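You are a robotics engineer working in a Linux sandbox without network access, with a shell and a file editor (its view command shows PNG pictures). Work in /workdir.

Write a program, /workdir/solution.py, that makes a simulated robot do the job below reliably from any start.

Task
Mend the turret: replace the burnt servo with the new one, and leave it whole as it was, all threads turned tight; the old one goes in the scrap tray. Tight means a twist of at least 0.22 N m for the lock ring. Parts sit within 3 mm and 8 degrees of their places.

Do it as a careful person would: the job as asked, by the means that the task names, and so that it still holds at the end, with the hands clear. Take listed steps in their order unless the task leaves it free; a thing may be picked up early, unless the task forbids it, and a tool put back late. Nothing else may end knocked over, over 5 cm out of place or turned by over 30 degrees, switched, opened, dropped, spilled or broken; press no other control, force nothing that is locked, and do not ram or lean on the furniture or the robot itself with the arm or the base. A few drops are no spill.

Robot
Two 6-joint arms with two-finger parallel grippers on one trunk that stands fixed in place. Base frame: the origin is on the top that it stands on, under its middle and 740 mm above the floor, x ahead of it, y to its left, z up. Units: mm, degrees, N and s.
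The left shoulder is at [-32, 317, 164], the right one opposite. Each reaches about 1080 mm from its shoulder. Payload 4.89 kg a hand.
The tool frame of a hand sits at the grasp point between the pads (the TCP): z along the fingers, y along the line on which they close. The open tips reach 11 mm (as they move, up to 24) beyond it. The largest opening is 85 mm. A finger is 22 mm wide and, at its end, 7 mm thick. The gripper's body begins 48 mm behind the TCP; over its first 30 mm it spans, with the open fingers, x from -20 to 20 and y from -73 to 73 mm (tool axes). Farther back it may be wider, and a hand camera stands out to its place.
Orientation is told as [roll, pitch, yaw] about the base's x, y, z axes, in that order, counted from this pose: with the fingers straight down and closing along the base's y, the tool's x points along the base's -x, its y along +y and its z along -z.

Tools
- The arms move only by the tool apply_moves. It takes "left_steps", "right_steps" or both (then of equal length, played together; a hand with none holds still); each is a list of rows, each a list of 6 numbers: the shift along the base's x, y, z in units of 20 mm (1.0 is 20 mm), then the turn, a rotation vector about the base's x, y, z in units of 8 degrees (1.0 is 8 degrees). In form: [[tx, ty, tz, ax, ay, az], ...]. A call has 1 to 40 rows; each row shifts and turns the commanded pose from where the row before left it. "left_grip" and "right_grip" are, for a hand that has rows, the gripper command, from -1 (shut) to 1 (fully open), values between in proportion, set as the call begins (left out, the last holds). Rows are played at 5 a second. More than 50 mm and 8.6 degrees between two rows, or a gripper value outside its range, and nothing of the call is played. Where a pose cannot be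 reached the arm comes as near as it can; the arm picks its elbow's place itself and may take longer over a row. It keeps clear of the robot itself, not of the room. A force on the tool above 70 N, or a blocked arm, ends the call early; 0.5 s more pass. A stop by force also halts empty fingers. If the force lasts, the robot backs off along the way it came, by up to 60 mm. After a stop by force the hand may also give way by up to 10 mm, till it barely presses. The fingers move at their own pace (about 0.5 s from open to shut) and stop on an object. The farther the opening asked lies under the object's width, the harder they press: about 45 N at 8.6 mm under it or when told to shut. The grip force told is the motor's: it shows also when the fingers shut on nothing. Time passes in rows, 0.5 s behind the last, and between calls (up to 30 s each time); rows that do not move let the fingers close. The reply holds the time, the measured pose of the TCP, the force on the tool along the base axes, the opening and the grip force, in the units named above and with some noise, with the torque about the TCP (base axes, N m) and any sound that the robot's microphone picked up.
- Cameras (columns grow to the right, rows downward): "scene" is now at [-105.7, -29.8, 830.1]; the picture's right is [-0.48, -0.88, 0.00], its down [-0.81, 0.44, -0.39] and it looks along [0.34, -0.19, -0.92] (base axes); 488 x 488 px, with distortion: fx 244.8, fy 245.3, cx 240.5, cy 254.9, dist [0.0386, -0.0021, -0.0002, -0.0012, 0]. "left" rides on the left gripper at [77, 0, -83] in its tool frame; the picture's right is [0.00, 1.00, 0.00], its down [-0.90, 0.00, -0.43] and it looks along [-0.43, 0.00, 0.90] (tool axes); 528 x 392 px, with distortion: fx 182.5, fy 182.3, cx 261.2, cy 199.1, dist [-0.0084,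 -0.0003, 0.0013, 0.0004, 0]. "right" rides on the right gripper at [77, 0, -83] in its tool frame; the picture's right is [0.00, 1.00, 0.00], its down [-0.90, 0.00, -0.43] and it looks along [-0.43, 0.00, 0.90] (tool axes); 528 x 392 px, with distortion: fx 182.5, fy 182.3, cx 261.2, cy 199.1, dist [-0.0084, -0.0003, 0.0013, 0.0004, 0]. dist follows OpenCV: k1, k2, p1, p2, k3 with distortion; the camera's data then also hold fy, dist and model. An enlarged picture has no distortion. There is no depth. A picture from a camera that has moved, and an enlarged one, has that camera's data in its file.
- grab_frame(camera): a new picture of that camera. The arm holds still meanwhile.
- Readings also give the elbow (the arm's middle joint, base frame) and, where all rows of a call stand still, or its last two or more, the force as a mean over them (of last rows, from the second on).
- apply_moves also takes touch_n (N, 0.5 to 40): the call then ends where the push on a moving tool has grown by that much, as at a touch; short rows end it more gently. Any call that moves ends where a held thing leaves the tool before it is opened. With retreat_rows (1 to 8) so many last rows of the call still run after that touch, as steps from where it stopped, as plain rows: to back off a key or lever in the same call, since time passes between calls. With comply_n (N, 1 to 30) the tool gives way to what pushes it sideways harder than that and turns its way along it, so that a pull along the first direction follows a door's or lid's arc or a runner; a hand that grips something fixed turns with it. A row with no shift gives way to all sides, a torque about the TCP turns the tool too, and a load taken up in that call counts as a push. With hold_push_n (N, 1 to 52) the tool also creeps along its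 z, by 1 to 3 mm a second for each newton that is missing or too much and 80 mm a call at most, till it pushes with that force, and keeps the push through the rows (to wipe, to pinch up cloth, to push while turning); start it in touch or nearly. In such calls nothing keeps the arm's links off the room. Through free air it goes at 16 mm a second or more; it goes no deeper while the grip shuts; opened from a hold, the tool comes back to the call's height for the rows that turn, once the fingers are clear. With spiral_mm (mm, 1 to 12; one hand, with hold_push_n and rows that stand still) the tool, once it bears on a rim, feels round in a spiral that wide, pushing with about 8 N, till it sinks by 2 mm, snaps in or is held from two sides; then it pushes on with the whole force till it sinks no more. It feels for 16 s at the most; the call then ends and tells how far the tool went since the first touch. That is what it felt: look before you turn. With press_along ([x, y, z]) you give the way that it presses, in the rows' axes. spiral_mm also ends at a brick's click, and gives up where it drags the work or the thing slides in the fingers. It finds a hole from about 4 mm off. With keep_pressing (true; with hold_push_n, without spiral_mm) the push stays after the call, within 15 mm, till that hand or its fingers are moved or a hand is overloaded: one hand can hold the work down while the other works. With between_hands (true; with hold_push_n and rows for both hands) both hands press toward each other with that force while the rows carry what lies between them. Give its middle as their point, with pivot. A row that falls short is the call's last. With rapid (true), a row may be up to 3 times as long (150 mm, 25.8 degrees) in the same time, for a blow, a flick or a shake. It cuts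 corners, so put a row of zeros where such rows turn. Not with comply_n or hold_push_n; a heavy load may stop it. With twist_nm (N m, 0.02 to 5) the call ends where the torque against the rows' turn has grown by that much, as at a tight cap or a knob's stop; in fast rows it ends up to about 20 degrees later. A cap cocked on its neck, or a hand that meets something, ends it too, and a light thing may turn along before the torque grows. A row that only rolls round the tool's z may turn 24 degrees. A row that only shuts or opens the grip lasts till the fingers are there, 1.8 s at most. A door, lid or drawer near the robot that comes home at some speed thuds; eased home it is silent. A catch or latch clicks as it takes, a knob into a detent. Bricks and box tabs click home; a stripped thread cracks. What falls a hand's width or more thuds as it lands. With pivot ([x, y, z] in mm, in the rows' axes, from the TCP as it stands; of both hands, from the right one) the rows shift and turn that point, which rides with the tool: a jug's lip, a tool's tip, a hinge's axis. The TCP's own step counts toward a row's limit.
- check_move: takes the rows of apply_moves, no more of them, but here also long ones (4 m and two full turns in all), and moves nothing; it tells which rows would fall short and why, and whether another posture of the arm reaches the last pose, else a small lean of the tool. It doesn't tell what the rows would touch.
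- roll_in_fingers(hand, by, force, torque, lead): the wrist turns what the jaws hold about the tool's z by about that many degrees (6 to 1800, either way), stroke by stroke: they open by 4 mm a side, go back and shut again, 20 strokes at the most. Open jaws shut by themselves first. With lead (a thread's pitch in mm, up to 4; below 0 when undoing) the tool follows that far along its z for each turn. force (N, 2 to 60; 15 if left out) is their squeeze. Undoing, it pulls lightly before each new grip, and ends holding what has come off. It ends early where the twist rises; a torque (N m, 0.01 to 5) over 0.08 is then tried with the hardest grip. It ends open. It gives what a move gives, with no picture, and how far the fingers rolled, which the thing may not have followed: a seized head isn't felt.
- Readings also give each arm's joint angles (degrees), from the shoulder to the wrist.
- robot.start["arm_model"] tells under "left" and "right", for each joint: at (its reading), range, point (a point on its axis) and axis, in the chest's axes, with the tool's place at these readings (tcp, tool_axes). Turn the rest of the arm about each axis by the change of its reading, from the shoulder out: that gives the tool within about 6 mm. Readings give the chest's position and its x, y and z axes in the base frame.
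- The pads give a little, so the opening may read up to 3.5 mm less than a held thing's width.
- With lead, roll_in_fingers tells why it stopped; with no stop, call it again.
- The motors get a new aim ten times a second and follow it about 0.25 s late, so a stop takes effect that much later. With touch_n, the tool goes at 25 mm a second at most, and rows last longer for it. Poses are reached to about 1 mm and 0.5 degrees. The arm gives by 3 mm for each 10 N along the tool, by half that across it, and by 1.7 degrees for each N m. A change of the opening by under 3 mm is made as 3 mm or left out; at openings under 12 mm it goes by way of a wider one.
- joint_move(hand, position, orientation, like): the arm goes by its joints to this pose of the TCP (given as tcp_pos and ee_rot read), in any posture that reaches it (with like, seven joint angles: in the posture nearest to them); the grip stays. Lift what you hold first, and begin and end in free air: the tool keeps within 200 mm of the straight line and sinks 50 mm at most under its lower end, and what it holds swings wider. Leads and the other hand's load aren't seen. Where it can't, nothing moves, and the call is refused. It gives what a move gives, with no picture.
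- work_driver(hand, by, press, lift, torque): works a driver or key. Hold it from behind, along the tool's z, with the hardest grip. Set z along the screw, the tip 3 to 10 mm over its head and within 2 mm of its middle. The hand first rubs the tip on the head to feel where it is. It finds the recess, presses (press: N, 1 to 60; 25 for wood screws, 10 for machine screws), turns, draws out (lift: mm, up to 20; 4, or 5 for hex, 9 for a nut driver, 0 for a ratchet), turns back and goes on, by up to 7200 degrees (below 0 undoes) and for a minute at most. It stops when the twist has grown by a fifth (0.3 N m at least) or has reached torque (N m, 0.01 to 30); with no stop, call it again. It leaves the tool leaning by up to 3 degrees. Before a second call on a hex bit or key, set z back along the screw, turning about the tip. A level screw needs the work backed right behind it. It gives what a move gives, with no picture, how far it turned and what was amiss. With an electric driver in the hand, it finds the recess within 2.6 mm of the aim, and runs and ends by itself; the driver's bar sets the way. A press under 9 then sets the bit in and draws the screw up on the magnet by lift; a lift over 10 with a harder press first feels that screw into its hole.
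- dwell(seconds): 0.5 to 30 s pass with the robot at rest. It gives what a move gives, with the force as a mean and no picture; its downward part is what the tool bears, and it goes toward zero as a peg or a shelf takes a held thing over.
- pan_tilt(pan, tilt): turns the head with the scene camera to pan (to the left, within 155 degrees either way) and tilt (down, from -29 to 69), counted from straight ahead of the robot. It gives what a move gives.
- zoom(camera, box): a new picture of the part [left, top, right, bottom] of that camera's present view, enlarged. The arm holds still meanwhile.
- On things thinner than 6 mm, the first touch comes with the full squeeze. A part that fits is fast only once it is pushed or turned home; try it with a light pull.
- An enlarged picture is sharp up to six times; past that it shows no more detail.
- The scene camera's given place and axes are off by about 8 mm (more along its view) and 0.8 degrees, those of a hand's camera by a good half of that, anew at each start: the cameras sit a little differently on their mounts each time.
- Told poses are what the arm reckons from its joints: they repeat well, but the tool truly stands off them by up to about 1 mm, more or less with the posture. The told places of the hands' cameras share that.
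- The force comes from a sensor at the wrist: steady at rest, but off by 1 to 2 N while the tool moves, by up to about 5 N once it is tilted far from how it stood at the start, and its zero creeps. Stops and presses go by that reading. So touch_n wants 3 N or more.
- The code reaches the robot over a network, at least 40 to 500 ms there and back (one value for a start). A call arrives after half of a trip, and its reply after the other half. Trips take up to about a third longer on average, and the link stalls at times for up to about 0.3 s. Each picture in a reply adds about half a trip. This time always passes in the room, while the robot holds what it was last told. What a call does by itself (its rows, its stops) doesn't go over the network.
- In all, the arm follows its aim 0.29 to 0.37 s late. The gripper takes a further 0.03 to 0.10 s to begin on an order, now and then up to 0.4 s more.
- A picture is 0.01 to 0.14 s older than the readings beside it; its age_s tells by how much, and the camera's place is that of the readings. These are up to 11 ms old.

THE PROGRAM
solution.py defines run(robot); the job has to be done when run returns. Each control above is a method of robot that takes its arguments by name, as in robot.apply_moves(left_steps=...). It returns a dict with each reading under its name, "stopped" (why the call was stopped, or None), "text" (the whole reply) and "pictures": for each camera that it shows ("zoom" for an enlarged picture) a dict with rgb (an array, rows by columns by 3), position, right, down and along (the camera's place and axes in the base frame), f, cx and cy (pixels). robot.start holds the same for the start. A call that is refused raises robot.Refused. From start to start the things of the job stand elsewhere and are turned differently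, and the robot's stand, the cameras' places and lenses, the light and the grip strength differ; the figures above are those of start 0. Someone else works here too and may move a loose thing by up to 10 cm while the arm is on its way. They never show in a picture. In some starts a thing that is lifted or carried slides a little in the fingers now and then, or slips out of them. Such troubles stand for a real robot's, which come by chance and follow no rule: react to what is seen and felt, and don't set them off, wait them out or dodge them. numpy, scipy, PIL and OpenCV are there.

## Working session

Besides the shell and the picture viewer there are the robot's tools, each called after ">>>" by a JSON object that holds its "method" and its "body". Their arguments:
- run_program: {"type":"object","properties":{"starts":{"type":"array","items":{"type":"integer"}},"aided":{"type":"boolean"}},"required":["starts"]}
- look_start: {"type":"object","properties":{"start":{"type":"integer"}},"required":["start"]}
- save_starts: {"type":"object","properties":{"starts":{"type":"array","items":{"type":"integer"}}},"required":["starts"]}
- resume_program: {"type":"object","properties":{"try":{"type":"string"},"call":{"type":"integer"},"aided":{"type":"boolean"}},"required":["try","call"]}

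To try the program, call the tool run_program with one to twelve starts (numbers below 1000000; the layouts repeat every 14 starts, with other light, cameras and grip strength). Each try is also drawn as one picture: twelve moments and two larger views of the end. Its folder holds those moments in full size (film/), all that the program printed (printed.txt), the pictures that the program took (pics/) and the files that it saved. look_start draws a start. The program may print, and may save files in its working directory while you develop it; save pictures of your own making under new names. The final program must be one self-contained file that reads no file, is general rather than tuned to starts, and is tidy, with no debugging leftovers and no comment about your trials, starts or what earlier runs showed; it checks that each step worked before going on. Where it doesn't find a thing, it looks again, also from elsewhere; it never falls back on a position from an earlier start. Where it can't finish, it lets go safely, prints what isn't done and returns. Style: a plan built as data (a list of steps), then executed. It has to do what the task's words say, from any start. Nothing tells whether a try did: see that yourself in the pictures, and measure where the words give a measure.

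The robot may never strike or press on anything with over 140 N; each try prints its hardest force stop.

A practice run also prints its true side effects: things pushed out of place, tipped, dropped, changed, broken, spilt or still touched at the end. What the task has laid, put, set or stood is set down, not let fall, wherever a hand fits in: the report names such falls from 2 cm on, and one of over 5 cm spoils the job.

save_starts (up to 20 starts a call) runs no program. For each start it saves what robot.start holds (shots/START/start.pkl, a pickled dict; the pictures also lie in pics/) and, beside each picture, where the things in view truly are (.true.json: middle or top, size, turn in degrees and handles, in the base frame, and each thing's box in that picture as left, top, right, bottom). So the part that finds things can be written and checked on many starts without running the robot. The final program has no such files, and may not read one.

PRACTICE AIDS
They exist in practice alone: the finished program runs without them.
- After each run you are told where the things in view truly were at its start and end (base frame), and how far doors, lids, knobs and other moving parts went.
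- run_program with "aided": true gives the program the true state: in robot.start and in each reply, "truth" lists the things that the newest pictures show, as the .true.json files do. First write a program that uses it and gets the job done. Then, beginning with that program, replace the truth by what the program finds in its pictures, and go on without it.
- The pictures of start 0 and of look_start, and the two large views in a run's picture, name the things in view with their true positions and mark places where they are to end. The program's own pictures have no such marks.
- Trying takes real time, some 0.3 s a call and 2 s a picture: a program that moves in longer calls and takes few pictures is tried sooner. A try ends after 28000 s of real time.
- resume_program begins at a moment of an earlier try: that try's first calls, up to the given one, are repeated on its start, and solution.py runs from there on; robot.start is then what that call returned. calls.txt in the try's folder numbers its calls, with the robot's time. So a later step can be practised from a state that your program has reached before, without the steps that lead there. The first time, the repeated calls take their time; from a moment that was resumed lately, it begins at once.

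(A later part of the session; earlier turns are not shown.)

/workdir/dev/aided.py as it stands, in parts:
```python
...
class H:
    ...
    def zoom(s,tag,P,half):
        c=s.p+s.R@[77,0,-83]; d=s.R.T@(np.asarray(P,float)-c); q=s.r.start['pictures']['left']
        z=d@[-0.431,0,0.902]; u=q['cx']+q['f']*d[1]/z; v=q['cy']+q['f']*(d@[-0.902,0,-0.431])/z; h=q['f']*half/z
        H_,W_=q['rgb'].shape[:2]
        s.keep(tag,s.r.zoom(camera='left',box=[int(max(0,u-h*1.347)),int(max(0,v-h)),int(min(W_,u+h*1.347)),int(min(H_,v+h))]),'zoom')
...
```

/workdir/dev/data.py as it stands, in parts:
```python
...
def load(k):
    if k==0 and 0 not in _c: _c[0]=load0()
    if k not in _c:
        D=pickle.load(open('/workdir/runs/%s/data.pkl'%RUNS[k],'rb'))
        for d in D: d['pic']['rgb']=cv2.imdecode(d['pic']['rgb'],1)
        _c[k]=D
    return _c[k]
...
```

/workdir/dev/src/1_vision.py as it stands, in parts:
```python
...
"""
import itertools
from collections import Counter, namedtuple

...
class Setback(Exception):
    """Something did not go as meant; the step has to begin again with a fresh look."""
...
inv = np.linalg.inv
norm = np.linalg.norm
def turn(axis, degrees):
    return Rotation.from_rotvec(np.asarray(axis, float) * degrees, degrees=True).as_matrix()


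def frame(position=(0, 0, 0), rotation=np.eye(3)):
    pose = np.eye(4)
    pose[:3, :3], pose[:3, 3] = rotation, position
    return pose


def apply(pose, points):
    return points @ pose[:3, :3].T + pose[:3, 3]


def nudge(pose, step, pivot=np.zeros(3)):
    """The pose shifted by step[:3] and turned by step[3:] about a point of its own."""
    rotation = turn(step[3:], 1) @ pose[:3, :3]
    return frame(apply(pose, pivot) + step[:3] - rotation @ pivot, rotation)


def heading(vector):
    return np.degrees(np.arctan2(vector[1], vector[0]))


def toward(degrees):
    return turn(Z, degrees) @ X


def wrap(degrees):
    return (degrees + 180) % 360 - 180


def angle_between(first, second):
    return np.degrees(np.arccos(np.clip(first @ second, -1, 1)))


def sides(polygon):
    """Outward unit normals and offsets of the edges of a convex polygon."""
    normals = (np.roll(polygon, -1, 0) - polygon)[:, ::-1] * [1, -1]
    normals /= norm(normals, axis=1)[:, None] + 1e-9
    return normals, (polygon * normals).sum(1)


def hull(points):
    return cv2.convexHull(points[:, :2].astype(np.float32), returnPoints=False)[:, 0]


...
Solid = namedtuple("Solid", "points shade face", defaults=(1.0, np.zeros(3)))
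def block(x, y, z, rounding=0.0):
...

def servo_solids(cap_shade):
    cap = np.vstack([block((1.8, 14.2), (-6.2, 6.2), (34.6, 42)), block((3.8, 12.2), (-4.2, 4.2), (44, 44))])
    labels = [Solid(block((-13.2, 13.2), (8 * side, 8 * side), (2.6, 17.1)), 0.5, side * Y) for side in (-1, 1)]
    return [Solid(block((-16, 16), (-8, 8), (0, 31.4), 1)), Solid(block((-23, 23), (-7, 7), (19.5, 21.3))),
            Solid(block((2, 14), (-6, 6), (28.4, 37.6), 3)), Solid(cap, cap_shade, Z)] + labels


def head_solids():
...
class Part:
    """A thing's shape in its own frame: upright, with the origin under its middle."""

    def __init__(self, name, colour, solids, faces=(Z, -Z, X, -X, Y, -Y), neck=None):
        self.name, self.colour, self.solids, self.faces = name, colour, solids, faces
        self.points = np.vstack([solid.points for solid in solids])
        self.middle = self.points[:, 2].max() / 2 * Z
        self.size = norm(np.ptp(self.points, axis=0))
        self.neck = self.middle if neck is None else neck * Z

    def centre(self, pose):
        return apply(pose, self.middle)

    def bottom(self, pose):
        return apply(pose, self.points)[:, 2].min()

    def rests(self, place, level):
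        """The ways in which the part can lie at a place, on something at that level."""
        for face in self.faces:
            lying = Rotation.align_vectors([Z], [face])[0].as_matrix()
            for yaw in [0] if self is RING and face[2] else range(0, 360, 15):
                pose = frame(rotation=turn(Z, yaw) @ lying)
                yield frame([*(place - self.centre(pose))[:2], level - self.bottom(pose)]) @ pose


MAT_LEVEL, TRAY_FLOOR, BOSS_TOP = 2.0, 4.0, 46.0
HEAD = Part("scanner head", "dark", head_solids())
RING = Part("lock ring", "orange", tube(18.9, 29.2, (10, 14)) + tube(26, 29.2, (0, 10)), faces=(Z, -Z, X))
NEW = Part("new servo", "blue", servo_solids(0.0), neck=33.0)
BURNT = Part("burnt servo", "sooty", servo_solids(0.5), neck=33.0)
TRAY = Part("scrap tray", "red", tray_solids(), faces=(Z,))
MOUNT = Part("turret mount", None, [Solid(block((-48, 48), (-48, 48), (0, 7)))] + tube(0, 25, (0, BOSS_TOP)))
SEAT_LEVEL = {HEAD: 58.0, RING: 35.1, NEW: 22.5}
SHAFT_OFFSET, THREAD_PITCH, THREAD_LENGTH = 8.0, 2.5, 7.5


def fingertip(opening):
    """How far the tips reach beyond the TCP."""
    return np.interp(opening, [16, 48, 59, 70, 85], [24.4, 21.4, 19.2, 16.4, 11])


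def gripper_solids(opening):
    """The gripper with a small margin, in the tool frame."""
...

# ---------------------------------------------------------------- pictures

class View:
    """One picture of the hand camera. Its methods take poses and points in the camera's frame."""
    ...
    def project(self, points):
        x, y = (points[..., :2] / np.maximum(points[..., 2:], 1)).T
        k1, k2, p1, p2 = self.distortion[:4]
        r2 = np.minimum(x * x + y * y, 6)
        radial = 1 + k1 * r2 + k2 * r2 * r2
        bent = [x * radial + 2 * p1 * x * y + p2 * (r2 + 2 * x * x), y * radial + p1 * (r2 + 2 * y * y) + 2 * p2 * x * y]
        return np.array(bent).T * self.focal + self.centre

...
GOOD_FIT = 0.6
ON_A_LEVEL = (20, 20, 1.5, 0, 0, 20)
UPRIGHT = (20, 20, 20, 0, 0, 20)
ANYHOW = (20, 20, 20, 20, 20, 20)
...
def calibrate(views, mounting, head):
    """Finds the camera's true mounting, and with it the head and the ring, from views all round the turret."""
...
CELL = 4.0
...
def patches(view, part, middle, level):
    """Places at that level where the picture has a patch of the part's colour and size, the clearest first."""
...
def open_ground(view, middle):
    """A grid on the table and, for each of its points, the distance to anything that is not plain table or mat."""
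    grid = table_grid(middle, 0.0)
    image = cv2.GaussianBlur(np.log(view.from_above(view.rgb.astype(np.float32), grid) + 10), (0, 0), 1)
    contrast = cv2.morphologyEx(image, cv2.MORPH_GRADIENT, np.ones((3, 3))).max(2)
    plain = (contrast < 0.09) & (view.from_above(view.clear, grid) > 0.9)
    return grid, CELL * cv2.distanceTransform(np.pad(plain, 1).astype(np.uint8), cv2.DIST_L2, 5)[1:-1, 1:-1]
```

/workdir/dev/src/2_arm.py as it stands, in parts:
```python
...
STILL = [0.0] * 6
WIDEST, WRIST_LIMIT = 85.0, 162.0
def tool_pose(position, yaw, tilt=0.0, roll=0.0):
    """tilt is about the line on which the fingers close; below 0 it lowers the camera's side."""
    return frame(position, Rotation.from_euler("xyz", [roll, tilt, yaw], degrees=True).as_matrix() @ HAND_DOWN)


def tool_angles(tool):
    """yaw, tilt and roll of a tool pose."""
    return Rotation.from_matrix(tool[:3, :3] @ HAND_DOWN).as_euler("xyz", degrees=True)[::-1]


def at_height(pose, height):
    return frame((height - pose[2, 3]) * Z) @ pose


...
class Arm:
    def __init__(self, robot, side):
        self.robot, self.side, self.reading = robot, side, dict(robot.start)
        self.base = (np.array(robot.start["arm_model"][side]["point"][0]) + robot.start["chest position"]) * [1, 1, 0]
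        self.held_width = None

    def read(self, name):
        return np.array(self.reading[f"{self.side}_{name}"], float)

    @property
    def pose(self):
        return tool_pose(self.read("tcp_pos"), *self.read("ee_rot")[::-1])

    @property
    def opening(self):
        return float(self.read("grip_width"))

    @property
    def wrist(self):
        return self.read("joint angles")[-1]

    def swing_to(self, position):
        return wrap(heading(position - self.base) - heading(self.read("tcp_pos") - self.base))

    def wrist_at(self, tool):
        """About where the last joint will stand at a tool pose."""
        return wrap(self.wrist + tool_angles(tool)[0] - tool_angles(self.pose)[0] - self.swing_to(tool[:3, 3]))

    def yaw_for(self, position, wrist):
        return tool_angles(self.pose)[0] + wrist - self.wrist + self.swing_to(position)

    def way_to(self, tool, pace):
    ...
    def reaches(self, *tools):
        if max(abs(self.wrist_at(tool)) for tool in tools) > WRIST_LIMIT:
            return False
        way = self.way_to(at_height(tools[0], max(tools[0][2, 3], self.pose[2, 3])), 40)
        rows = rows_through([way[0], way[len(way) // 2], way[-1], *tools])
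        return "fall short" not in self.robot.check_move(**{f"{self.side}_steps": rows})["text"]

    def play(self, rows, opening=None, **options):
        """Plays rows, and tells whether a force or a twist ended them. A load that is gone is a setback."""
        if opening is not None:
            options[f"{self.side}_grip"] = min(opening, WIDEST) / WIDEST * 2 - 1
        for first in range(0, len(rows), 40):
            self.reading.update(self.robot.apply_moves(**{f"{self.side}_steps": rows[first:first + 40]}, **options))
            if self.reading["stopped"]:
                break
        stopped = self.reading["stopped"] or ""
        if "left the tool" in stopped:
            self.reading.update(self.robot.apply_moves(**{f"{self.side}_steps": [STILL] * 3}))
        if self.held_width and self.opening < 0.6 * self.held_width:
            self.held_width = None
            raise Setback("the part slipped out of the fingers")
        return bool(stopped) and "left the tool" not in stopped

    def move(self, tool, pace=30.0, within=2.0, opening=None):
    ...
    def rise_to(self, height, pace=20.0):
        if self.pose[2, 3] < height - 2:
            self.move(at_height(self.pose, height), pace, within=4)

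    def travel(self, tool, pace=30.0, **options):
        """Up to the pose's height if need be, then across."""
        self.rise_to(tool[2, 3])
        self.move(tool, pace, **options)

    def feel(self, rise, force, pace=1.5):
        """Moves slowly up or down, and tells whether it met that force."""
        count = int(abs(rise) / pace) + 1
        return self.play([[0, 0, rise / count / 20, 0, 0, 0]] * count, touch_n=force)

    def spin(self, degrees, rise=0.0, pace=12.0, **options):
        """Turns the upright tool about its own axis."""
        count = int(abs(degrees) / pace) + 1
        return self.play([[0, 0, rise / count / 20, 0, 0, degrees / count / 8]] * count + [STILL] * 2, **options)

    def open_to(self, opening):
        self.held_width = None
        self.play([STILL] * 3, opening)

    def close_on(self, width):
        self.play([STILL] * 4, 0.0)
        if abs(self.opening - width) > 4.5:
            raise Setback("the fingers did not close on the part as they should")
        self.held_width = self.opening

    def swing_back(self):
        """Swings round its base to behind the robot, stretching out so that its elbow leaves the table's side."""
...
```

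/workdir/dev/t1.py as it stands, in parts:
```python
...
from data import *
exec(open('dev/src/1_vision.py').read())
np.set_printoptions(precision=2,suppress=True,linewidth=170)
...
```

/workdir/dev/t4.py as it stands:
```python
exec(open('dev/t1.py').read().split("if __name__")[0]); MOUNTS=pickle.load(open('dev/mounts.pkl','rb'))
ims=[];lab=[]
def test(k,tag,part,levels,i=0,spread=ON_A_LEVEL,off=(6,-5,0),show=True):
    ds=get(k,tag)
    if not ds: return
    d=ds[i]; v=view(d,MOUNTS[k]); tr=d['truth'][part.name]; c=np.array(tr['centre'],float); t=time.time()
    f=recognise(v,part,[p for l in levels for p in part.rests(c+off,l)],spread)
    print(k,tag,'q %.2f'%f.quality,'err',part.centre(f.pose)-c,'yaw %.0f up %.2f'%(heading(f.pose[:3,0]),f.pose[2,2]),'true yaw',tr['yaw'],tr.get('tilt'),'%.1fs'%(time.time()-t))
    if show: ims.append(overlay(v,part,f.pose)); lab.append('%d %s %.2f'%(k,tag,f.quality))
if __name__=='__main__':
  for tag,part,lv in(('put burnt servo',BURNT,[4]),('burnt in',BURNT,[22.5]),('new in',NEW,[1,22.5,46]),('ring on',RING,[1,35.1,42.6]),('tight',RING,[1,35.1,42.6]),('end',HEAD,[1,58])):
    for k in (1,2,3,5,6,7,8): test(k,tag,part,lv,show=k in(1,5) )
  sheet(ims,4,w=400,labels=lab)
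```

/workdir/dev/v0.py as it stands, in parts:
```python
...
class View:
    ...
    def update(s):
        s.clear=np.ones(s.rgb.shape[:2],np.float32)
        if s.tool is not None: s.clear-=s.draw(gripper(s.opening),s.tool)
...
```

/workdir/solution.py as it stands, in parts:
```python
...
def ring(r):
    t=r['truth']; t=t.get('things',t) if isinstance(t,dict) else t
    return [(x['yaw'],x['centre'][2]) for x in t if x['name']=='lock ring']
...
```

View /tmp/m.png

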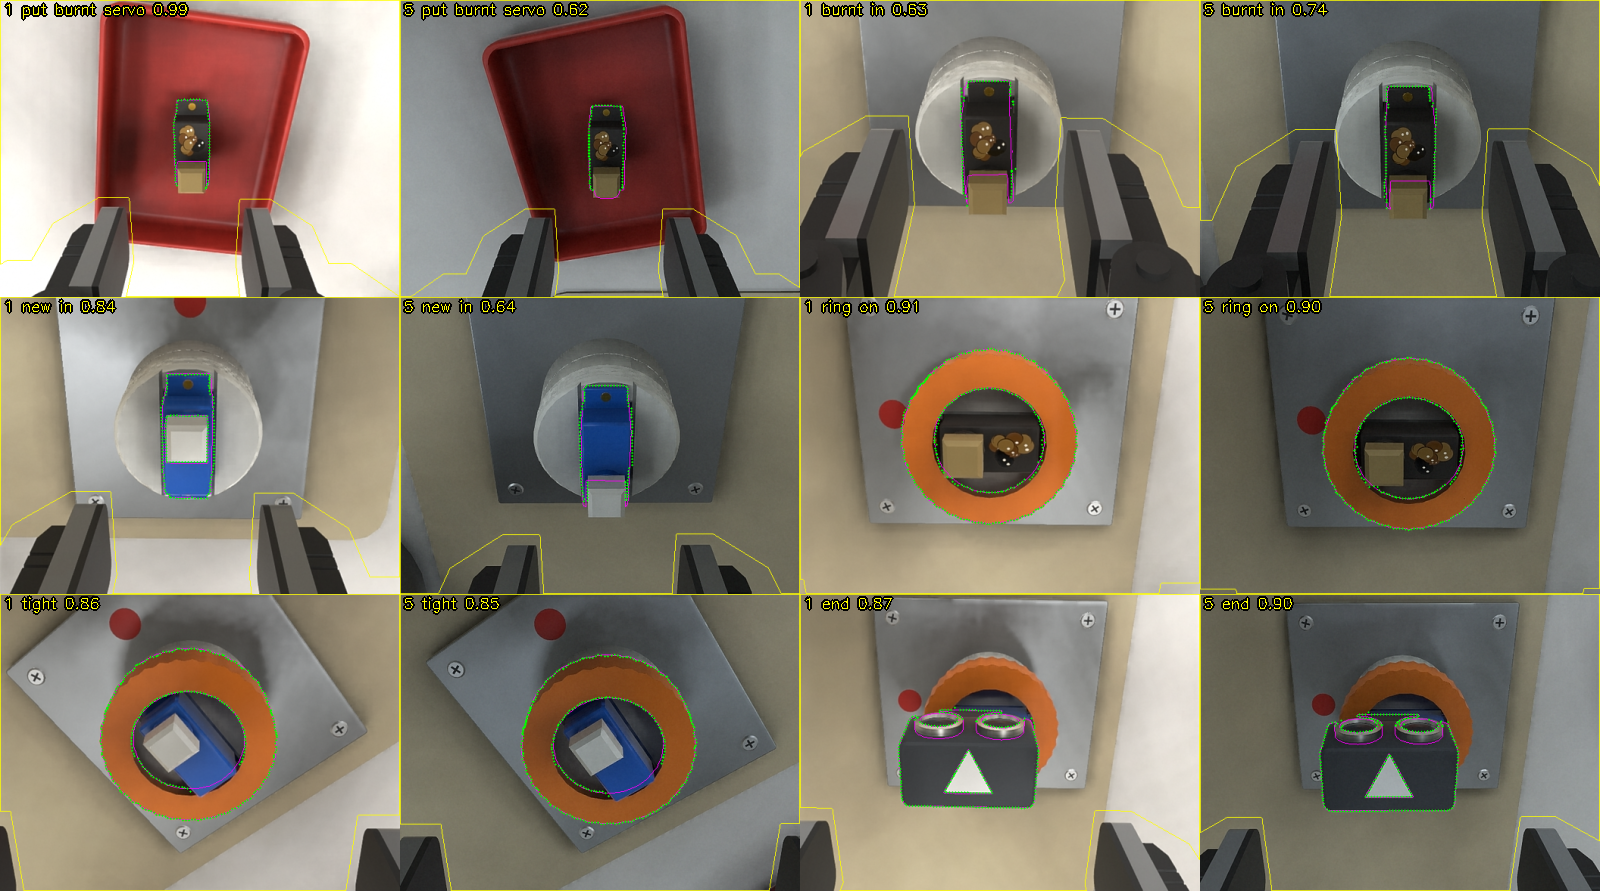

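```bash
cd /workdir; python - <<'E'
p='dev/src/1_vision.py'; s=open(p).read()
s=s.replace("def servo_solids(cap_shade):","def servo_solids():").replace("Solid(cap, cap_shade, Z)","Solid(cap, 0.0, Z)")
s=s.replace('servo_solids(0.0), neck','servo_solids(), neck').replace('servo_solids(0.5), neck','servo_solids() + [SCORCH], neck')
s=s.replace('HEAD = Part("scanner head"','SCORCH = Solid(block((-12, 0), (-5, 5), (31.4, 33)), 0.3, Z)\nHEAD = Part("scanner head"')
open(p,'w').write(s)
E
cat > /tmp/t.py <<'E'
__name__='x'
exec(open('dev/t4.py').read())
for tag,part,lv in(('put burnt servo',BURNT,[4]),('burnt in',BURNT,[22.5])):
    for k in (1,2,3,5,6,7,8): test(k,tag,part,lv)
E
python /tmp/t.py
cat > dev/src/3_job.py <<'E'


# ---------------------------------------------------------------- finding things

HOVER = 125.0  # TCP height at which empty fingers pass over everything on the table
LOOKOUTS = [((70, 60, 290), 0), ((20, 140, 290), -90), ((130, 170, 290), 0), ((70, 0, 290), 70), ((100, 330, 330), 0)]


def is_upright(pose):
    return angle_between(pose[:3, 2], Z) < 6


def is_level(pose):
    return abs(pose[2, :3]).max() > 0.995


def agree(part, first, second, distance, degrees):
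    axes = [2] if part in (RING, TRAY) else [0, 2]
    return (norm(part.centre(first) - part.centre(second)) < distance
            and all(angle_between(first[:3, axis], second[:3, axis]) < degrees for axis in axes))


class Scout:
    """Looks with the hand camera, and keeps track of where things are."""

    def __init__(self, robot):
        self.robot, self.arm, self.idle_arm = robot, Arm(robot, "left"), Arm(robot, "right")
        picture, gaze = robot.start["pictures"]["left"], robot.start["pictures"]["scene"]
        camera = frame(picture["position"], np.column_stack([picture[key] for key in ("right", "down", "along")]))
        self.mounting = inv(self.arm.pose) @ camera
        self.mounting[:3, :3] = Rotation.from_matrix(self.mounting[:3, :3]).as_matrix()
        self.lens = View(picture, self.mounting, self.arm.pose, self.arm.opening)
        eye, along = np.array(gaze["position"]), np.array(gaze["along"])
        self.middle = eye - along * eye[2] / along[2]  # where the head looks; later the turret's foot
        self.where = {}  # the poses of the things that lie still, as last seen
        self.last_place = {}  # where a search for a thing begins
        self.seats = {}  # the poses in which the parts belong on the turret

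    def view_of(self, reply, name):
        self.arm.reading.update(reply)
        return View(reply["pictures"][name], self.mounting, self.arm.pose, self.arm.opening)

    def wide_view(self):
        return self.view_of(self.robot.grab_frame(camera=self.arm.side), self.arm.side)

    def close_view(self, place, size):
        point = apply(inv(self.arm.pose @ self.mounting), place)
        whole = np.array(self.lens.clear.shape[::-1])
        box = whole * min(1, self.lens.focal[1] * (size + 44) / max(point[2], 1) / whole[1])
        corner = np.clip(self.lens.project(point) - box / 2, 0, whole - box)
        box = [int(value) for value in (*corner, *(corner + box))]
        return self.view_of(self.robot.zoom(camera=self.arm.side, box=box), "zoom")

    def lookouts(self):
        """Takes the hand to one high lookout after the other, and yields the view from each."""
        for offset, yaw in LOOKOUTS:
            tool = tool_pose(self.middle + offset, yaw)
            if self.arm.reaches(tool):
                self.arm.rise_to(200)
                self.arm.move(tool, within=8)
                yield self.wide_view()

    def sight(self, part, place, levels):
        """Looks closely at a place where the part may lie on one of the levels. Returns the view and a pose or None."""
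        view = self.close_view(place, part.size)
        guesses = [pose for level in levels for pose in part.rests(place, level)]
        fit = recognise(view, part, guesses, ON_A_LEVEL)
        if fit.quality < GOOD_FIT + 0.1:
            askew = recognise(view, part, guesses, ANYHOW)
            if askew.quality > fit.quality + 0.12 and -6 < part.bottom(askew.pose) < 75:
                fit = askew
        twins = [other.centre(pose) for other, pose in self.where.items() if {other, part} == {HEAD, BURNT}]
        if fit.quality < GOOD_FIT or any(norm((part.centre(fit.pose) - twin)[:2]) < 15 for twin in twins):
            return view, None
        return view, fit.pose

    def search(self, part, beacon, level, levels_at):
        """Follows up patches of the beacon's colour till two views from apart show the part at the same place."""
        near, sightings = self.last_place.get(part, self.middle), []
        for wide in itertools.chain([self.wide_view()], self.lookouts()):
            places = [place for place in patches(wide, beacon, self.middle, level)
                      if 250 < norm(place - self.arm.base) < 1020]
            for place in sorted(places, key=lambda place: norm(place - near))[:4]:
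                view, pose = self.sight(part, place, levels_at(place))
                if pose is not None:
                    eye, centre = view.pose[:3, 3], part.centre(pose)
                    if any(norm(centre - seen) < 15 and norm(eye - origin) > 50 for origin, seen in sightings):
                        return pose
                    sightings.append((eye, centre))
        raise Setback(f"the {part.name} is nowhere to be seen")

    def off_axis(self, place):
        return norm((place - self.middle)[:2])

    def note(self, part, pose):
        if is_upright(pose):
            pose = frame(pose[:3, 3], turn(Z, heading(pose[:3, 0])))
        self.where[part], self.last_place[part] = pose, part.centre(pose)

    def locate(self, part):
        """The part's pose as last seen; if there is none, it is searched for."""
        def levels_at(place):
            on_turret = part is not TRAY and self.off_axis(place) < 75
            return [MAT_LEVEL] + [PLATE_TOP, SEAT_LEVEL[part], BOSS_TOP] * int(on_turret) if part is not TRAY else [0]

        if part not in self.where:
            self.note(part, self.search(part, part, 15.0, levels_at))
        return self.where[part]

    def still_there(self, part):
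        """Looks at the part where it is thought to be. Returns the view, or None if the part lies otherwise."""
        expected = self.where.pop(part)
        view, pose = self.sight(part, part.centre(expected), [part.bottom(expected)])
        if pose is None:
            return None
        self.note(part, pose)
        return view if agree(part, expected, pose, 10, 12) else None

    def on_its_seat(self, part):
        return part in self.where and agree(part, self.seats[part], self.where[part], 2.5, 6)

    def inspect_seat(self, part):
        """Looks from two places how the part sits on the turret."""
        seat, yaw, views = self.seats[part], tool_angles(self.arm.pose)[0], []
        for ahead in (-10, 50):
            self.arm.travel(tool_pose([*(seat[:3, 3] + ahead * toward(yaw))[:2], HOVER], yaw))
            views.append(self.close_view(part.centre(seat), part.size))
        fit = max((refine(views, part, frame(rise * Z) @ seat, (1, 1, 20, 1, 1, 2)) for rise in (0, 6, 12)),
                  key=lambda fit: fit.quality)
        self.where.pop(part, None)
        if fit.quality >= GOOD_FIT - 0.1:
            self.note(part, fit.pose)
        if not self.on_its_seat(part):
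            raise Setback(f"the {part.name} does not sit in its place")

    def obstacles(self, leave_out=None):
        """Footprints, as edge normals and offsets, and heights of what stands on the table."""
        for part, pose in self.where.items():
            for solid in part.solids if part is not leave_out else []:
                points = apply(pose, solid.points)
                if len(hull(points)) > 2:
                    yield *sides(points[hull(points), :2]), points[:, 2].max()

    def room_at(self, points, leave_out=None):
        """How far each point is from everything that stands on the table."""
        return np.min([np.maximum((points[..., :2] @ normals.T - offsets).max(-1), points[..., 2] - top)
                       for normals, offsets, top in self.obstacles(leave_out)], axis=0)


# ---------------------------------------------------------------- taking and putting

Grasp = namedtuple("Grasp", "yaw tilt then_tilt", defaults=(None,))
ANY_YAW = (0, -45, 45, -90, 90, -135, 180)


def width_across(part, pose, yaw):
    return np.ptp(apply(pose, part.points) @ toward(yaw + 90))


def centre_height(part, pose):
    return part.centre(pose)[2] - part.bottom(pose)


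def grasp_pose(part, pose, grasp):
    """The tool pose with the pads on the part and the tips clear of what it lies on, also once it is turned over."""
    centre = apply(pose, part.neck if is_upright(pose) and grasp.tilt == 0 else part.middle)
    ends = [(grasp.tilt, centre[2] - part.bottom(pose))]
    if grasp.then_tilt is not None:
        turned = frame(rotation=turn(toward(grasp.yaw + 90), grasp.then_tilt - grasp.tilt)) @ pose
        ends.append((grasp.then_tilt, centre_height(part, turned)))
    depth = min(8, *((height - 2.5 - 11 * abs(toward(tilt)[1])) / toward(tilt)[0] for tilt, height in ends))
    return tool_pose(centre, grasp.yaw, grasp.tilt) @ frame((depth - fingertip(width_across(part, pose, grasp.yaw))) * Z)


def ways_to_grasp(part, pose):
    if part is RING:
        yaws = range(0, 180, 30) if abs(pose[2, 2]) > 0.995 else [heading(pose[:3, 2])]
    elif abs(pose[2, 1]) < 0.15:
        yaws = [heading(pose[:3, 1]) + 90]
    else:
        slopes = abs(pose[2, :3])
        yaws = [heading(axis) + 90 for axis in pose[:3, :3].T[slopes <= max(0.15, slopes.min())]]
    return [Grasp(yaw + half, tilt) for yaw in yaws for half in (0, 180) for tilt in (0, -12, 12, -22, 22, -30, 32, 42)]


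def tumbling_grasp(part, pose, yaw):
    """The grasp, as near to that yaw as may be, whose change of tilt brings the part nearer to upright."""
    if pose[2, 2] > -0.9:
        axes = [heading(np.cross(pose[:3, 2], Z))]
    else:
        axes = [(yaw + 90 if part is RING else heading(pose[:3, 1])) + half for half in (0, 180)]
    angle, grasps = min(90, angle_between(pose[:3, 2], Z)), []
    for axis in axes:
        rises = centre_height(part, frame(rotation=turn(toward(axis), angle)) @ pose) > centre_height(part, pose)
        grasps.append(Grasp(axis - 90, -angle / 3, angle * 2 / 3) if rises else Grasp(axis + 90, angle * 2 / 3, -angle / 3))
    return min(grasps, key=lambda grasp: abs(wrap(grasp.yaw - yaw)))


class Handler(Scout):
    """Picks parts up and sets them down."""

    def __init__(self, robot):
        super().__init__(robot)
        self.held = self.in_hand = self.held_tilt = None
        self.blocked = []  # tool poses that the hand could not get down to
        self.ground = None  # the last map of the open ground

    def places(self):
        """A grid on the table, the plain ground round each of its points, and its merit as a place for a part."""
        fresh = (open_ground(view, self.middle) for view in self.lookouts())
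        for self.ground in itertools.chain([self.ground] if self.held and self.ground else [], fresh):
            grid, plain = self.ground
            room = np.min([plain, self.room_at(grid)]
                          + [norm((grid - tool[:3, 3])[..., :2], axis=2) - 40 for tool in self.blocked], axis=0)
            handy = ((abs(norm(grid - self.arm.base, axis=2) - 630) < 210)
                     & (norm(grid - self.idle_arm.base, axis=2) > 240) & (room > 42))
            if handy.any():
                merit = np.minimum(room, 66) - 0.1 * norm(grid - self.middle, axis=2)
                return grid, plain, np.where(handy, merit, -np.inf)
        raise Setback("there is no free place on the table")

    def free_spot(self):
        grid, _, merit = self.places()
        return grid.reshape(-1, 3)[merit.argmax()]

    def free_lane(self, part):
        """A free spot and a yaw, along which there is room for the hand to lean far to either side."""
        grid, plain, merit = self.places()
        beside_part = norm(grid - self.last_place[part], axis=2) < part.size / 1.5
        rough = ((plain == 0) & ~beside_part) + 4.0 * (self.room_at(grid + 40 * Z, part) < 5)
        options = []
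        for yaw in heading(self.middle - self.arm.base) + np.arange(-60, 61, 10):
            lane = np.zeros((141, 141))
            cv2.line(lane, *(tuple(70 + (far * toward(yaw)[1::-1] / CELL).astype(int)) for far in (-80, 200)), 1, 32)
            score = merit - 300 * cv2.filter2D(rough, -1, lane / lane.sum())
            options.append((score.max(), yaw, grid.reshape(-1, 3)[score.argmax()]))
        for _, yaw, spot in sorted(options, reverse=True):
            if self.arm.reaches(*(tool_pose(spot + 30 * Z, yaw, tilt) for tilt in (0, -30, 60))):
                return spot, yaw
        raise Setback(f"there is no room to stand the {part.name} up")

    def choose_grasp(self, part, then=lambda grasp: 0):
        """The grasp within reach that has most room and least tilt. then tells what a grasp costs later on."""
        pose = self.where[part]

        def cost(grasp):
            tool, width = grasp_pose(part, pose, grasp), width_across(part, pose, grasp.yaw)
            points = np.vstack([solid.points for solid in gripper_solids(width + 14)] + [CAMERA_BODY])
            cramped = max(0, 6 - self.room_at(apply(tool, points), part).min())
            far_out = max(0, self.off_axis((tool @ self.mounting)[:3, 3]) - 170)
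            tried = sum(agree(HEAD, tool, other, 15, 20) for other in self.blocked)
            return 3 * cramped + far_out / 4 + abs(grasp.tilt) + 60 * tried + abs(self.arm.wrist_at(tool)) / 60 + then(grasp)

        for grasp in sorted(ways_to_grasp(part, pose), key=cost):
            tool = grasp_pose(part, pose, grasp)
            if self.arm.reaches(at_height(tool, HOVER), tool):
                return grasp
        raise Setback(f"the {part.name} is out of reach")

    def strain(self, place, yaw):
        """The cost of a yaw that the wrist cannot take at a place."""
        return 100 * (abs(self.arm.wrist_at(tool_pose(place, yaw))) > WRIST_LIMIT - 2)

    def pick(self, part, grasp, look=True):
        """Takes the part, after looking at it from above and once more with the fingers beside it."""
        pose = self.where[part]
        opening = width_across(part, pose, grasp.yaw) + 16
        hover = at_height(grasp_pose(part, pose, grasp), max(HOVER, part.centre(pose)[2] + 65))
        if look:
            ahead = frame(45 * toward(grasp.yaw)) @ hover
            self.arm.travel(ahead if grasp.tilt <= 0 and self.arm.reaches(ahead) else hover, opening=opening)
            from_above = self.still_there(part)
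            if from_above is None:
                raise Setback(f"the {part.name} lies otherwise than it did")
            grasp = grasp._replace(yaw=grasp.yaw + self.turned_since(part, pose, grasp))
            pose = self.where[part]
        tool = grasp_pose(part, pose, grasp)
        self.arm.travel(at_height(tool, hover[2, 3]), opening=opening)
        self.lower_fingers(part, tool)
        del self.where[part]
        if look:
            beside = self.close_view(part.centre(pose), part.size)
            pose = refine([from_above, beside], part, pose, UPRIGHT if is_level(pose) else ANYHOW).pose
            if refine([beside], part, pose, (0.3,) * 6).quality < GOOD_FIT - 0.15:
                raise Setback(f"the {part.name} is no longer between the fingers")
            tool = grasp_pose(part, pose, grasp)
            if norm(tool[:3, 3] - self.arm.pose[:3, 3]) > 1.5:
                self.arm.move(tool, 3)
        self.arm.close_on(width_across(part, pose, grasp.yaw))
        self.hold(part, self.as_gripped(part, pose), grasp.tilt)

    def turned_since(self, part, before, grasp):
        """How far the part's sides that the grasp closes on have turned since it had that pose."""
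        if part is RING and abs(before[2, 2]) > 0.9:
            return 0.0
        now = self.where[part]
        if part is RING:
            return wrap(heading(now[:3, 2]) - heading(before[:3, 2]))
        return wrap(heading(now[:3, :3] @ before[:3, :3].T @ toward(grasp.yaw + 90)) - grasp.yaw - 90)

    def lower_fingers(self, part, tool):
        """Brings the open fingers down beside the part, feeling for anything in their way."""
        top = apply(self.where[part], part.points)[:, 2].max()
        self.arm.move(at_height(tool, min(self.arm.pose[2, 3], max(top + 32, tool[2, 3]))), 20, within=1)
        if self.arm.feel(tool[2, 3] - self.arm.pose[2, 3], 7, pace=4) and self.arm.pose[2, 3] > tool[2, 3] + 3:
            self.blocked.append(tool)
            del self.where[part]
            raise Setback(f"something is in the fingers' way beside the {part.name}")
        self.arm.play([STILL])

    def as_gripped(self, part, pose):
        """The part's pose in the tool frame, once the fingers have centred it and laid it flat on the pads."""
        relative = inv(self.arm.pose) @ pose
        if part is not RING:
            axis = max(relative[:3, :3].T, key=lambda axis: abs(axis[1]))
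            flat = Rotation.align_vectors([Y], [axis * np.sign(axis[1])])[0].as_rotvec(degrees=True)
            relative = nudge(relative, np.array([0, 0, 0, *flat]), part.middle)
        across = apply(relative, part.points)[:, 1]
        return frame(-(across.max() + across.min()) / 2 * Y) @ relative

    def hold(self, part, in_hand, tilt=0):
        self.held, self.in_hand, self.held_tilt = part, in_hand, tilt

    def look_in_hand(self):
        """Measures how far the upright part has slid in the fingers."""
        part, pose = self.held, self.arm.pose @ self.in_hand
        view = self.close_view(part.centre(pose), part.size)
        fit = max((refine([view], part, frame(-slide * Z) @ pose, (0.5, 0.5, 8, 1, 1, 0.3)) for slide in (0, 4, 8)),
                  key=lambda fit: fit.quality)
        self.arm.check_load()
        if fit.quality < GOOD_FIT - 0.1 or not is_upright(fit.pose):
            raise Setback(f"the {part.name} has shifted in the fingers")
        self.in_hand = inv(view.tool) @ frame(part.centre(fit.pose) - part.centre(pose)) @ pose

    def resting_pose(self, spot, level, yaws, tilt):
        """A tool pose within reach at which the held part rests over a spot, on that level."""
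        for yaw in yaws:
            tool = tool_pose(np.zeros(3), yaw, tilt)
            pose = tool @ self.in_hand
            tool = frame([*(spot - self.held.centre(pose))[:2], level - self.held.bottom(pose)]) @ tool
            if self.arm.reaches(at_height(tool, tool[2, 3] + 60), tool):
                return tool
        raise Setback(f"the place for the {self.held.name} is out of reach")

    def carry_over(self, tool):
        """Lifts the held part clear of all that is near its way, and carries it to above a tool pose."""
        part, ends = self.held, [self.arm.pose, tool]
        way = np.linspace(*(part.centre(end @ self.in_hand)[:2] for end in ends), 12)
        level = 16 + max([PLATE_TOP] + [top for normals, offsets, top in self.obstacles()
                                        if (way @ normals.T - offsets).max(1).min() < 100])
        height = level + max(end[2, 3] - part.bottom(end @ self.in_hand) for end in ends)
        self.arm.rise_to(height, 10)
        self.arm.move(at_height(tool, height), 20)

    def set_down(self, tool):
        """Lowers the held part till it stands, lets go, and looks how it lies."""
        part, pose = self.held, tool @ self.in_hand
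        if self.arm.feel(tool[2, 3] + 16 - self.arm.pose[2, 3], 6, pace=5):
            self.blocked.append(tool)
            raise Setback(f"something lies where the {part.name} was to go")
        if not self.arm.feel(tool[2, 3] - 8 - self.arm.pose[2, 3], 4):
            raise Setback(f"the {part.name} found nothing to stand on")
        self.let_go()
        self.arm.rise_to(HOVER)
        self.note(part, pose)
        self.still_there(part)
        self.locate(part)

    def put_on(self, spot, yaws=ANY_YAW, tilt=None):
        tool = self.resting_pose(spot, MAT_LEVEL / 2, yaws, self.held_tilt if tilt is None else tilt)
        self.carry_over(tool)
        self.set_down(tool)

    def let_go(self):
        self.last_place[self.held] = self.held.centre(self.arm.pose @ self.in_hand)
        self.held = None
        self.arm.open_to(self.arm.opening + 14)

    def stand_up(self, part):
        """Turns a part that has fallen over upright again, by up to a quarter turn at a time."""
        spot, yaw = self.free_lane(part)
        for _ in range(6):
            pose = self.locate(part)
            if is_upright(pose):
                return
            tumble = tumbling_grasp(part, pose, yaw)
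            if abs(wrap(yaw - tumble.yaw)) < 15 and norm((part.centre(pose) - spot)[:2]) < 20:
                self.pick(part, tumble)
                self.put_on(spot, [yaw], tumble.then_tilt)
            else:
                grasp = self.choose_grasp(part, lambda grasp: self.strain(spot, grasp.yaw + yaw - tumble.yaw))
                self.pick(part, grasp)
                self.put_on(spot, [grasp.yaw + yaw - tumble.yaw, *ANY_YAW])
        raise Setback(f"the {part.name} will not stand up")

    def pick_for_seat(self, part):
        """Takes the part upright and straight from above; where it lies badly for that, it is moved first."""
        seat = self.seats[part]
        if not is_upright(self.locate(part)):
            self.stand_up(part)

        def cost_at_seat(grasp):
            if part is RING:
                return 0
            yaw = grasp.yaw + heading(seat[:3, 0]) - heading(self.where[part][:3, 0])
            return self.strain(self.middle, yaw) + 8 * (toward(yaw) @ seat[:3, :3] @ part.front > 0)

        for _ in range(3):
            grasp = self.choose_grasp(part, cost_at_seat)
            if grasp.tilt == 0:
                return self.pick(part, grasp)
            spot = self.free_spot()
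            self.pick(part, grasp)
            self.put_on(spot)
        raise Setback(f"the {part.name} cannot be taken from above")

    def recover(self):
        """Sets down whatever is in the fingers, opens them and lifts the hand clear."""
        if self.held and self.arm.held_width:
            with contextlib.suppress(Setback, self.robot.Refused):
                self.put_on(self.free_spot())
        if self.held:
            self.arm.held_width = None
            if self.arm.opening > 4:
                self.arm.feel(-self.arm.pose[2, 3], 4, pace=3)
            self.let_go()
        elif self.arm.is_shut:
            self.arm.open_to(self.arm.opening + 14)
        self.arm.rise_to(HOVER)


# ---------------------------------------------------------------- the job

STROKE_WRIST, RING_OPENING = 140.0, 72.0
SNUG, TIGHT_ENOUGH, TIGHT = 0.15, 0.32, 0.45  # N m


class Job(Handler):
    """The steps. Each begins from whatever state it finds, so that it can be tried again."""

    def clear_idle_arm(self):
        self.idle_arm.swing_back()

    def find_turret(self):
        """Finds the whole turret and notes how its parts sit on it."""
        self.where.clear()
        head = self.search(HEAD, RING, BOSS_TOP + 15, lambda place: [SEAT_LEVEL[HEAD]])
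        if not is_upright(head):
            raise Setback("the head does not stand on the turret")
        head, views = frame([*head[:2, 3], SEAT_LEVEL[HEAD]], turn(Z, heading(head[:3, 0]))), []
        self.arm.rise_to(200)
        self.arm.move(tool_pose(head[:3, 3] + 150 * Z, 0), within=8)
        for yaw, ahead, height in ((90, 40, 92), (-90, 40, 92), (0, 40, 92), (0, 0, 79)):
            self.arm.move(tool_pose(head[:3, 3] + ahead * toward(yaw) + height * Z, yaw))
            views.append(self.close_view(head[:3, 3], 80))
        self.mounting, head, ring = calibrate(views, self.mounting, head)
        self.middle = ring[:3, 3] * [1, 1, 0]
        shaft = max((head[:3, :3] @ way for way in (X, Y, -X, -Y)), key=lambda way: way @ (head - ring)[:3, 3])
        mount = frame(self.middle, turn(Z, heading(shaft)))
        self.seats = {HEAD: head, RING: ring, NEW: frame(SEAT_LEVEL[NEW] * Z) @ mount}
        for part, pose in ((MOUNT, mount), (HEAD, head), (RING, ring), (BURNT, self.seats[NEW])):
            self.note(part, pose)

    def in_tray(self, part):
        pose = self.locate(part)
        x, y, _ = apply(inv(self.locate(TRAY)), part.centre(pose))
        return abs(x) < 48 and abs(y) < 33 and part.bottom(pose) < TRAY_FLOOR + 6

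    def on_thread(self):
        pose = self.locate(RING)
        return (is_upright(pose) and self.off_axis(pose[:3, 3]) < 3
                and SEAT_LEVEL[RING] - 3 < pose[2, 3] < SEAT_LEVEL[RING] + THREAD_LENGTH + 3)

    def take_off(self, part):
        """Takes the part off the turret and sets it down on a free spot."""
        if self.off_axis(part.centre(self.locate(part))) > 100 and not self.in_tray(part):
            return
        spot = self.free_spot()
        if part is RING and self.on_thread():
            self.unscrew()
        else:
            self.pick(part, self.choose_grasp(part))
        self.put_on(spot)

    def grip_ring(self, level, wrist):
        """Winds the open hand to a wrist angle over the ring, which stands at that level, and grips it."""
        self.note(RING, frame(self.middle + level * Z))
        pose = self.where[RING]
        if self.off_axis(self.arm.pose[:3, 3]) > 3 or self.arm.pose[2, 3] > BOSS_TOP + 30:
            tool = grasp_pose(RING, pose, Grasp(self.arm.yaw_for(self.middle, wrist), 0))
            self.arm.travel(at_height(tool, HOVER), opening=RING_OPENING)
            self.lower_fingers(RING, tool)
        else:
            self.arm.open_to(RING_OPENING)
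            self.arm.spin(wrist - self.arm.wrist)
        self.arm.move(grasp_pose(RING, pose, Grasp(tool_angles(self.arm.pose)[0], 0)), 3, within=1)
        self.arm.tare()
        del self.where[RING]
        self.arm.close_on(width_across(RING, pose, 0))
        return self.as_gripped(RING, pose)

    def unscrew(self):
        """Turns the ring back, with a light pull, till the pull meets nothing. Ends holding it."""
        level = max(self.where[RING][2, 3], SEAT_LEVEL[RING])
        for _ in range(7):
            in_hand = self.grip_ring(level, -STROKE_WRIST)
            self.arm.spin(0, rise=2)
            rise = THREAD_PITCH * 2 * STROKE_WRIST / 360
            if self.arm.spin(2 * STROKE_WRIST, rise):
                raise Setback("the lock ring will not turn")
            if self.arm.pull < 2.5:
                self.arm.spin(0, rise=2.5)
                if self.arm.pull < 2.5:
                    return self.hold(RING, in_hand)
            level = min(level + rise, SEAT_LEVEL[RING] + THREAD_LENGTH)
        raise Setback("the lock ring does not come off")

    def scrap(self, part):
        """Sets the part down in the middle of the tray."""
        if self.in_tray(part):
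            return
        seated = agree(part, self.seats[NEW], self.where[part], 6, 10)
        if seated:
            self.note(part, self.seats[NEW])
        self.pick(part, self.choose_grasp(part), look=not seated)
        for _ in range(4):
            tray = self.locate(TRAY)
            yaws = [heading(tray[:3, 0]) + side for side in (90, -90)]
            yaws.sort(key=lambda yaw: abs(wrap(yaw - tool_angles(self.arm.pose)[0])))
            tool = self.resting_pose(tray[:3, 3], TRAY_FLOOR, yaws, self.held_tilt)
            self.carry_over(tool)
            if self.still_there(TRAY):
                self.set_down(tool)
                break
        if self.held or not self.in_tray(part):
            raise Setback(f"the {part.name} is not in the tray")

    def insert(self, part, level, yaws):
        """Lowers the held part over its seat till it is down on that level, feeling for the way in if it catches."""
        spot = part.centre(self.seats[part])
        self.carry_over(self.resting_pose(spot, level, yaws, 0))
        height = self.arm.pose[2, 3]
        for _ in range(3):
            self.look_in_hand()
            tool = self.resting_pose(spot, level, yaws, 0)
            self.arm.move(at_height(tool, height), 3, within=0.5)
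            self.arm.feel(tool[2, 3] - 6 - height, 6)
            if self.arm.pose[2, 3] > tool[2, 3] + 2.5:
                self.arm.feel_round()
            if self.arm.pose[2, 3] <= tool[2, 3] + 2.5:
                return
            self.arm.rise_to(height, 5)
        raise Setback(f"the {part.name} does not go into its place")

    def fit(self, part):
        """Puts the part on its seat, the way round that it was."""
        self.locate(part)
        if not self.on_its_seat(part):
            self.pick_for_seat(part)
            self.insert(part, SEAT_LEVEL[part], [tool_angles(self.seats[part] @ inv(self.in_hand))[0]])
            self.let_go()
        self.inspect_seat(part)

    def screw_on(self, part):
        """Puts the ring on its thread, runs it down and tightens it."""
        if self.on_thread():
            level = self.where[part][2, 3]
            self.grip_ring(level, STROKE_WRIST)
        else:
            level = SEAT_LEVEL[part] + THREAD_LENGTH
            self.pick_for_seat(part)
            self.insert(part, level, [self.arm.yaw_for(self.middle, STROKE_WRIST)])
            self.last_place[part], self.held = self.middle, None
        for _ in range(7):
            self.arm.spin(0, rise=-1.5)
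            wrist = self.arm.wrist
            snug = self.arm.spin(-2 * STROKE_WRIST, -THREAD_PITCH * 2 * STROKE_WRIST / 360, twist_nm=SNUG)
            level = max(level - THREAD_PITCH * (wrist - self.arm.wrist) / 360, SEAT_LEVEL[part])
            if snug:
                break
            self.grip_ring(level, STROKE_WRIST)
        else:
            raise Setback("the lock ring turns without taking hold")
        if level > SEAT_LEVEL[part] + THREAD_PITCH:
            self.note(part, frame(self.middle + level * Z))
            self.unscrew()
            raise Setback("the lock ring binds before it is down")
        self.tighten()
        self.arm.open_to(RING_OPENING)
        self.inspect_seat(part)

    def tighten(self):
        """Turns the snug ring on in small steps, till the twist that it bears at rest is well over what is asked."""
        self.grip_ring(SEAT_LEVEL[RING], 0)
        twists = []
        while len(twists) < 45:
            self.arm.spin(-2)
            twists.append(self.arm.twist)
            if twists[-1] >= TIGHT or sum(twist >= TIGHT_ENOUGH for twist in twists) >= 10:
                return
        raise Setback("the lock ring does not get tight")

    def check_tray(self, part):
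        """Looks once more that the part lies in the tray, and puts it back there if it does not."""
        self.arm.rise_to(200)
        self.arm.move(tool_pose(self.locate(TRAY)[:3, 3] + 40 * X + 200 * Z, 0), within=8)
        for thing in (TRAY, part):
            self.locate(thing)
            self.still_there(thing)
        self.scrap(part)

    def withdraw(self):
        self.arm.rise_to(260)


Step = namedtuple("Step", "purpose action parts", defaults=((),))
PLAN = [
    Step("swing the idle arm out of the way", Job.clear_idle_arm),
    Step("find the turret", Job.find_turret),
    Step("find the new servo", Job.locate, (NEW,)),
    Step("find the scrap tray", Job.locate, (TRAY,)),
    Step("take the head off", Job.take_off, (HEAD,)),
    Step("unscrew the lock ring", Job.take_off, (RING,)),
    Step("put the burnt servo in the scrap tray", Job.scrap, (BURNT,)),
    Step("put the new servo in", Job.fit, (NEW,)),
    Step("screw the lock ring on tight", Job.screw_on, (RING,)),
    Step("put the head back on", Job.fit, (HEAD,)),
    Step("see that the burnt servo still lies in the tray", Job.check_tray, (BURNT,)),
    Step("draw the hand back", Job.withdraw),
]
ATTEMPTS = 8


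def carry_out(job, step):
    for _ in range(ATTEMPTS):
        try:
            step.action(job, *step.parts)
            return True
        except (Setback, job.robot.Refused) as trouble:
            print(f"{step.purpose}: {trouble}")
            with contextlib.suppress(Setback, job.robot.Refused):
                job.recover()
    return False


def run(robot):
    job = Job(robot)
    for done, step in enumerate(PLAN):
        if not carry_out(job, step):
            print("Not done: " + "; ".join(step.purpose for step in PLAN[done:]) + ".")
            return
    print("The turret is mended.")
E
python - <<'E'
p='/workdir/dev/src/1_vision.py'; s=open(p).read()
s=s.replace("import itertools\n","import contextlib\nimport itertools\n")
s=s.replace("MAT_LEVEL, TRAY_FLOOR, BOSS_TOP = 2.0, 4.0, 46.0","MAT_LEVEL, TRAY_FLOOR, PLATE_TOP, BOSS_TOP = 2.0, 4.0, 7.0, 46.0")
s=s.replace("(-48, 48), (0, 7)))]","(-48, 48), (0, PLATE_TOP)))]")
s=s.replace("SEAT_LEVEL = {HEAD: 58.0, RING: 35.1, NEW: 22.5}","SEAT_LEVEL = {HEAD: 58.0, RING: 35.1, NEW: 22.5, BURNT: 22.5}")
s=s.replace('''    """A thing's shape in its own frame: upright, with the origin under its middle."""

    def __init__(self, name, colour, solids, faces=(Z, -Z, X, -X, Y, -Y), neck=None):
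        self.name, self.colour, self.solids, self.faces = name, colour, solids, faces
''','''    """A thing's shape in its own frame: upright, with the origin under its middle.

    faces are the sides that can lie uppermost, front is the side from which the camera judges it best,
    and neck is the height at which it is gripped when it stands.
    """

    def __init__(self, name, colour, solids, faces=(Z, -Z, X, -X, Y, -Y), front=X, neck=None):
        self.name, self.colour, self.solids, self.faces, self.front = name, colour, solids, faces, front
''')
s=s.replace('"dark", head_solids())','"dark", head_solids(), front=-X)')
s=s.replace('''THREAD_LENGTH = 8.0, 2.5, 7.5
''','''THREAD_LENGTH = 8.0, 2.5, 7.5
CAMERA_BODY = block((55, 100), (-25, 25), (-105, -65))
''')
open(p,'w').write(s)
p='/workdir/dev/src/2_arm.py'; s=open(p).read()
s=s.replace('''        self.held_width = None

    def read''','''        self.is_shut, self.held_width, self.unloaded = False, None, np.zeros(2)

    def read''')
s=s.replace('''    def swing_to(self''','''    @property
    def pull(self):
        """The force with which the load hangs on the tool."""
        return self.unloaded[0] - self.read("wrist_force")[2]

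    @property
    def twist(self):
        """The torque with which the load resists a clockwise turn."""
        return self.read("wrist_torque")[2] - self.unloaded[1]

    def tare(self):
        self.play([STILL] * 2)
        self.unloaded = np.array([self.read("wrist_force")[2], self.read("wrist_torque")[2]])

    def swing_to(self''')
s=s.replace('''            options[f"{self.side}_grip"] = min(opening, WIDEST) / WIDEST * 2 - 1
''','''            options[f"{self.side}_grip"], self.is_shut = min(opening, WIDEST) / WIDEST * 2 - 1, opening == 0
''')
s=s.replace('''        if self.held_width and self.opening < 0.6 * self.held_width:
            self.held_width = None
            raise Setback("the part slipped out of the fingers")
        return bool(stopped) and "left the tool" not in stopped
''','''        self.check_load()
        return bool(stopped) and "left the tool" not in stopped

    def check_load(self):
        if self.held_width and self.opening < self.held_width - 6:
            self.held_width = None
            raise Setback("the part slipped out of the fingers")
''')
s=s.replace('''    def spin(self''','''    def feel_round(self):
        """Presses lightly and feels round for the way in."""
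        self.play([STILL] * 3, hold_push_n=10, spiral_mm=3)

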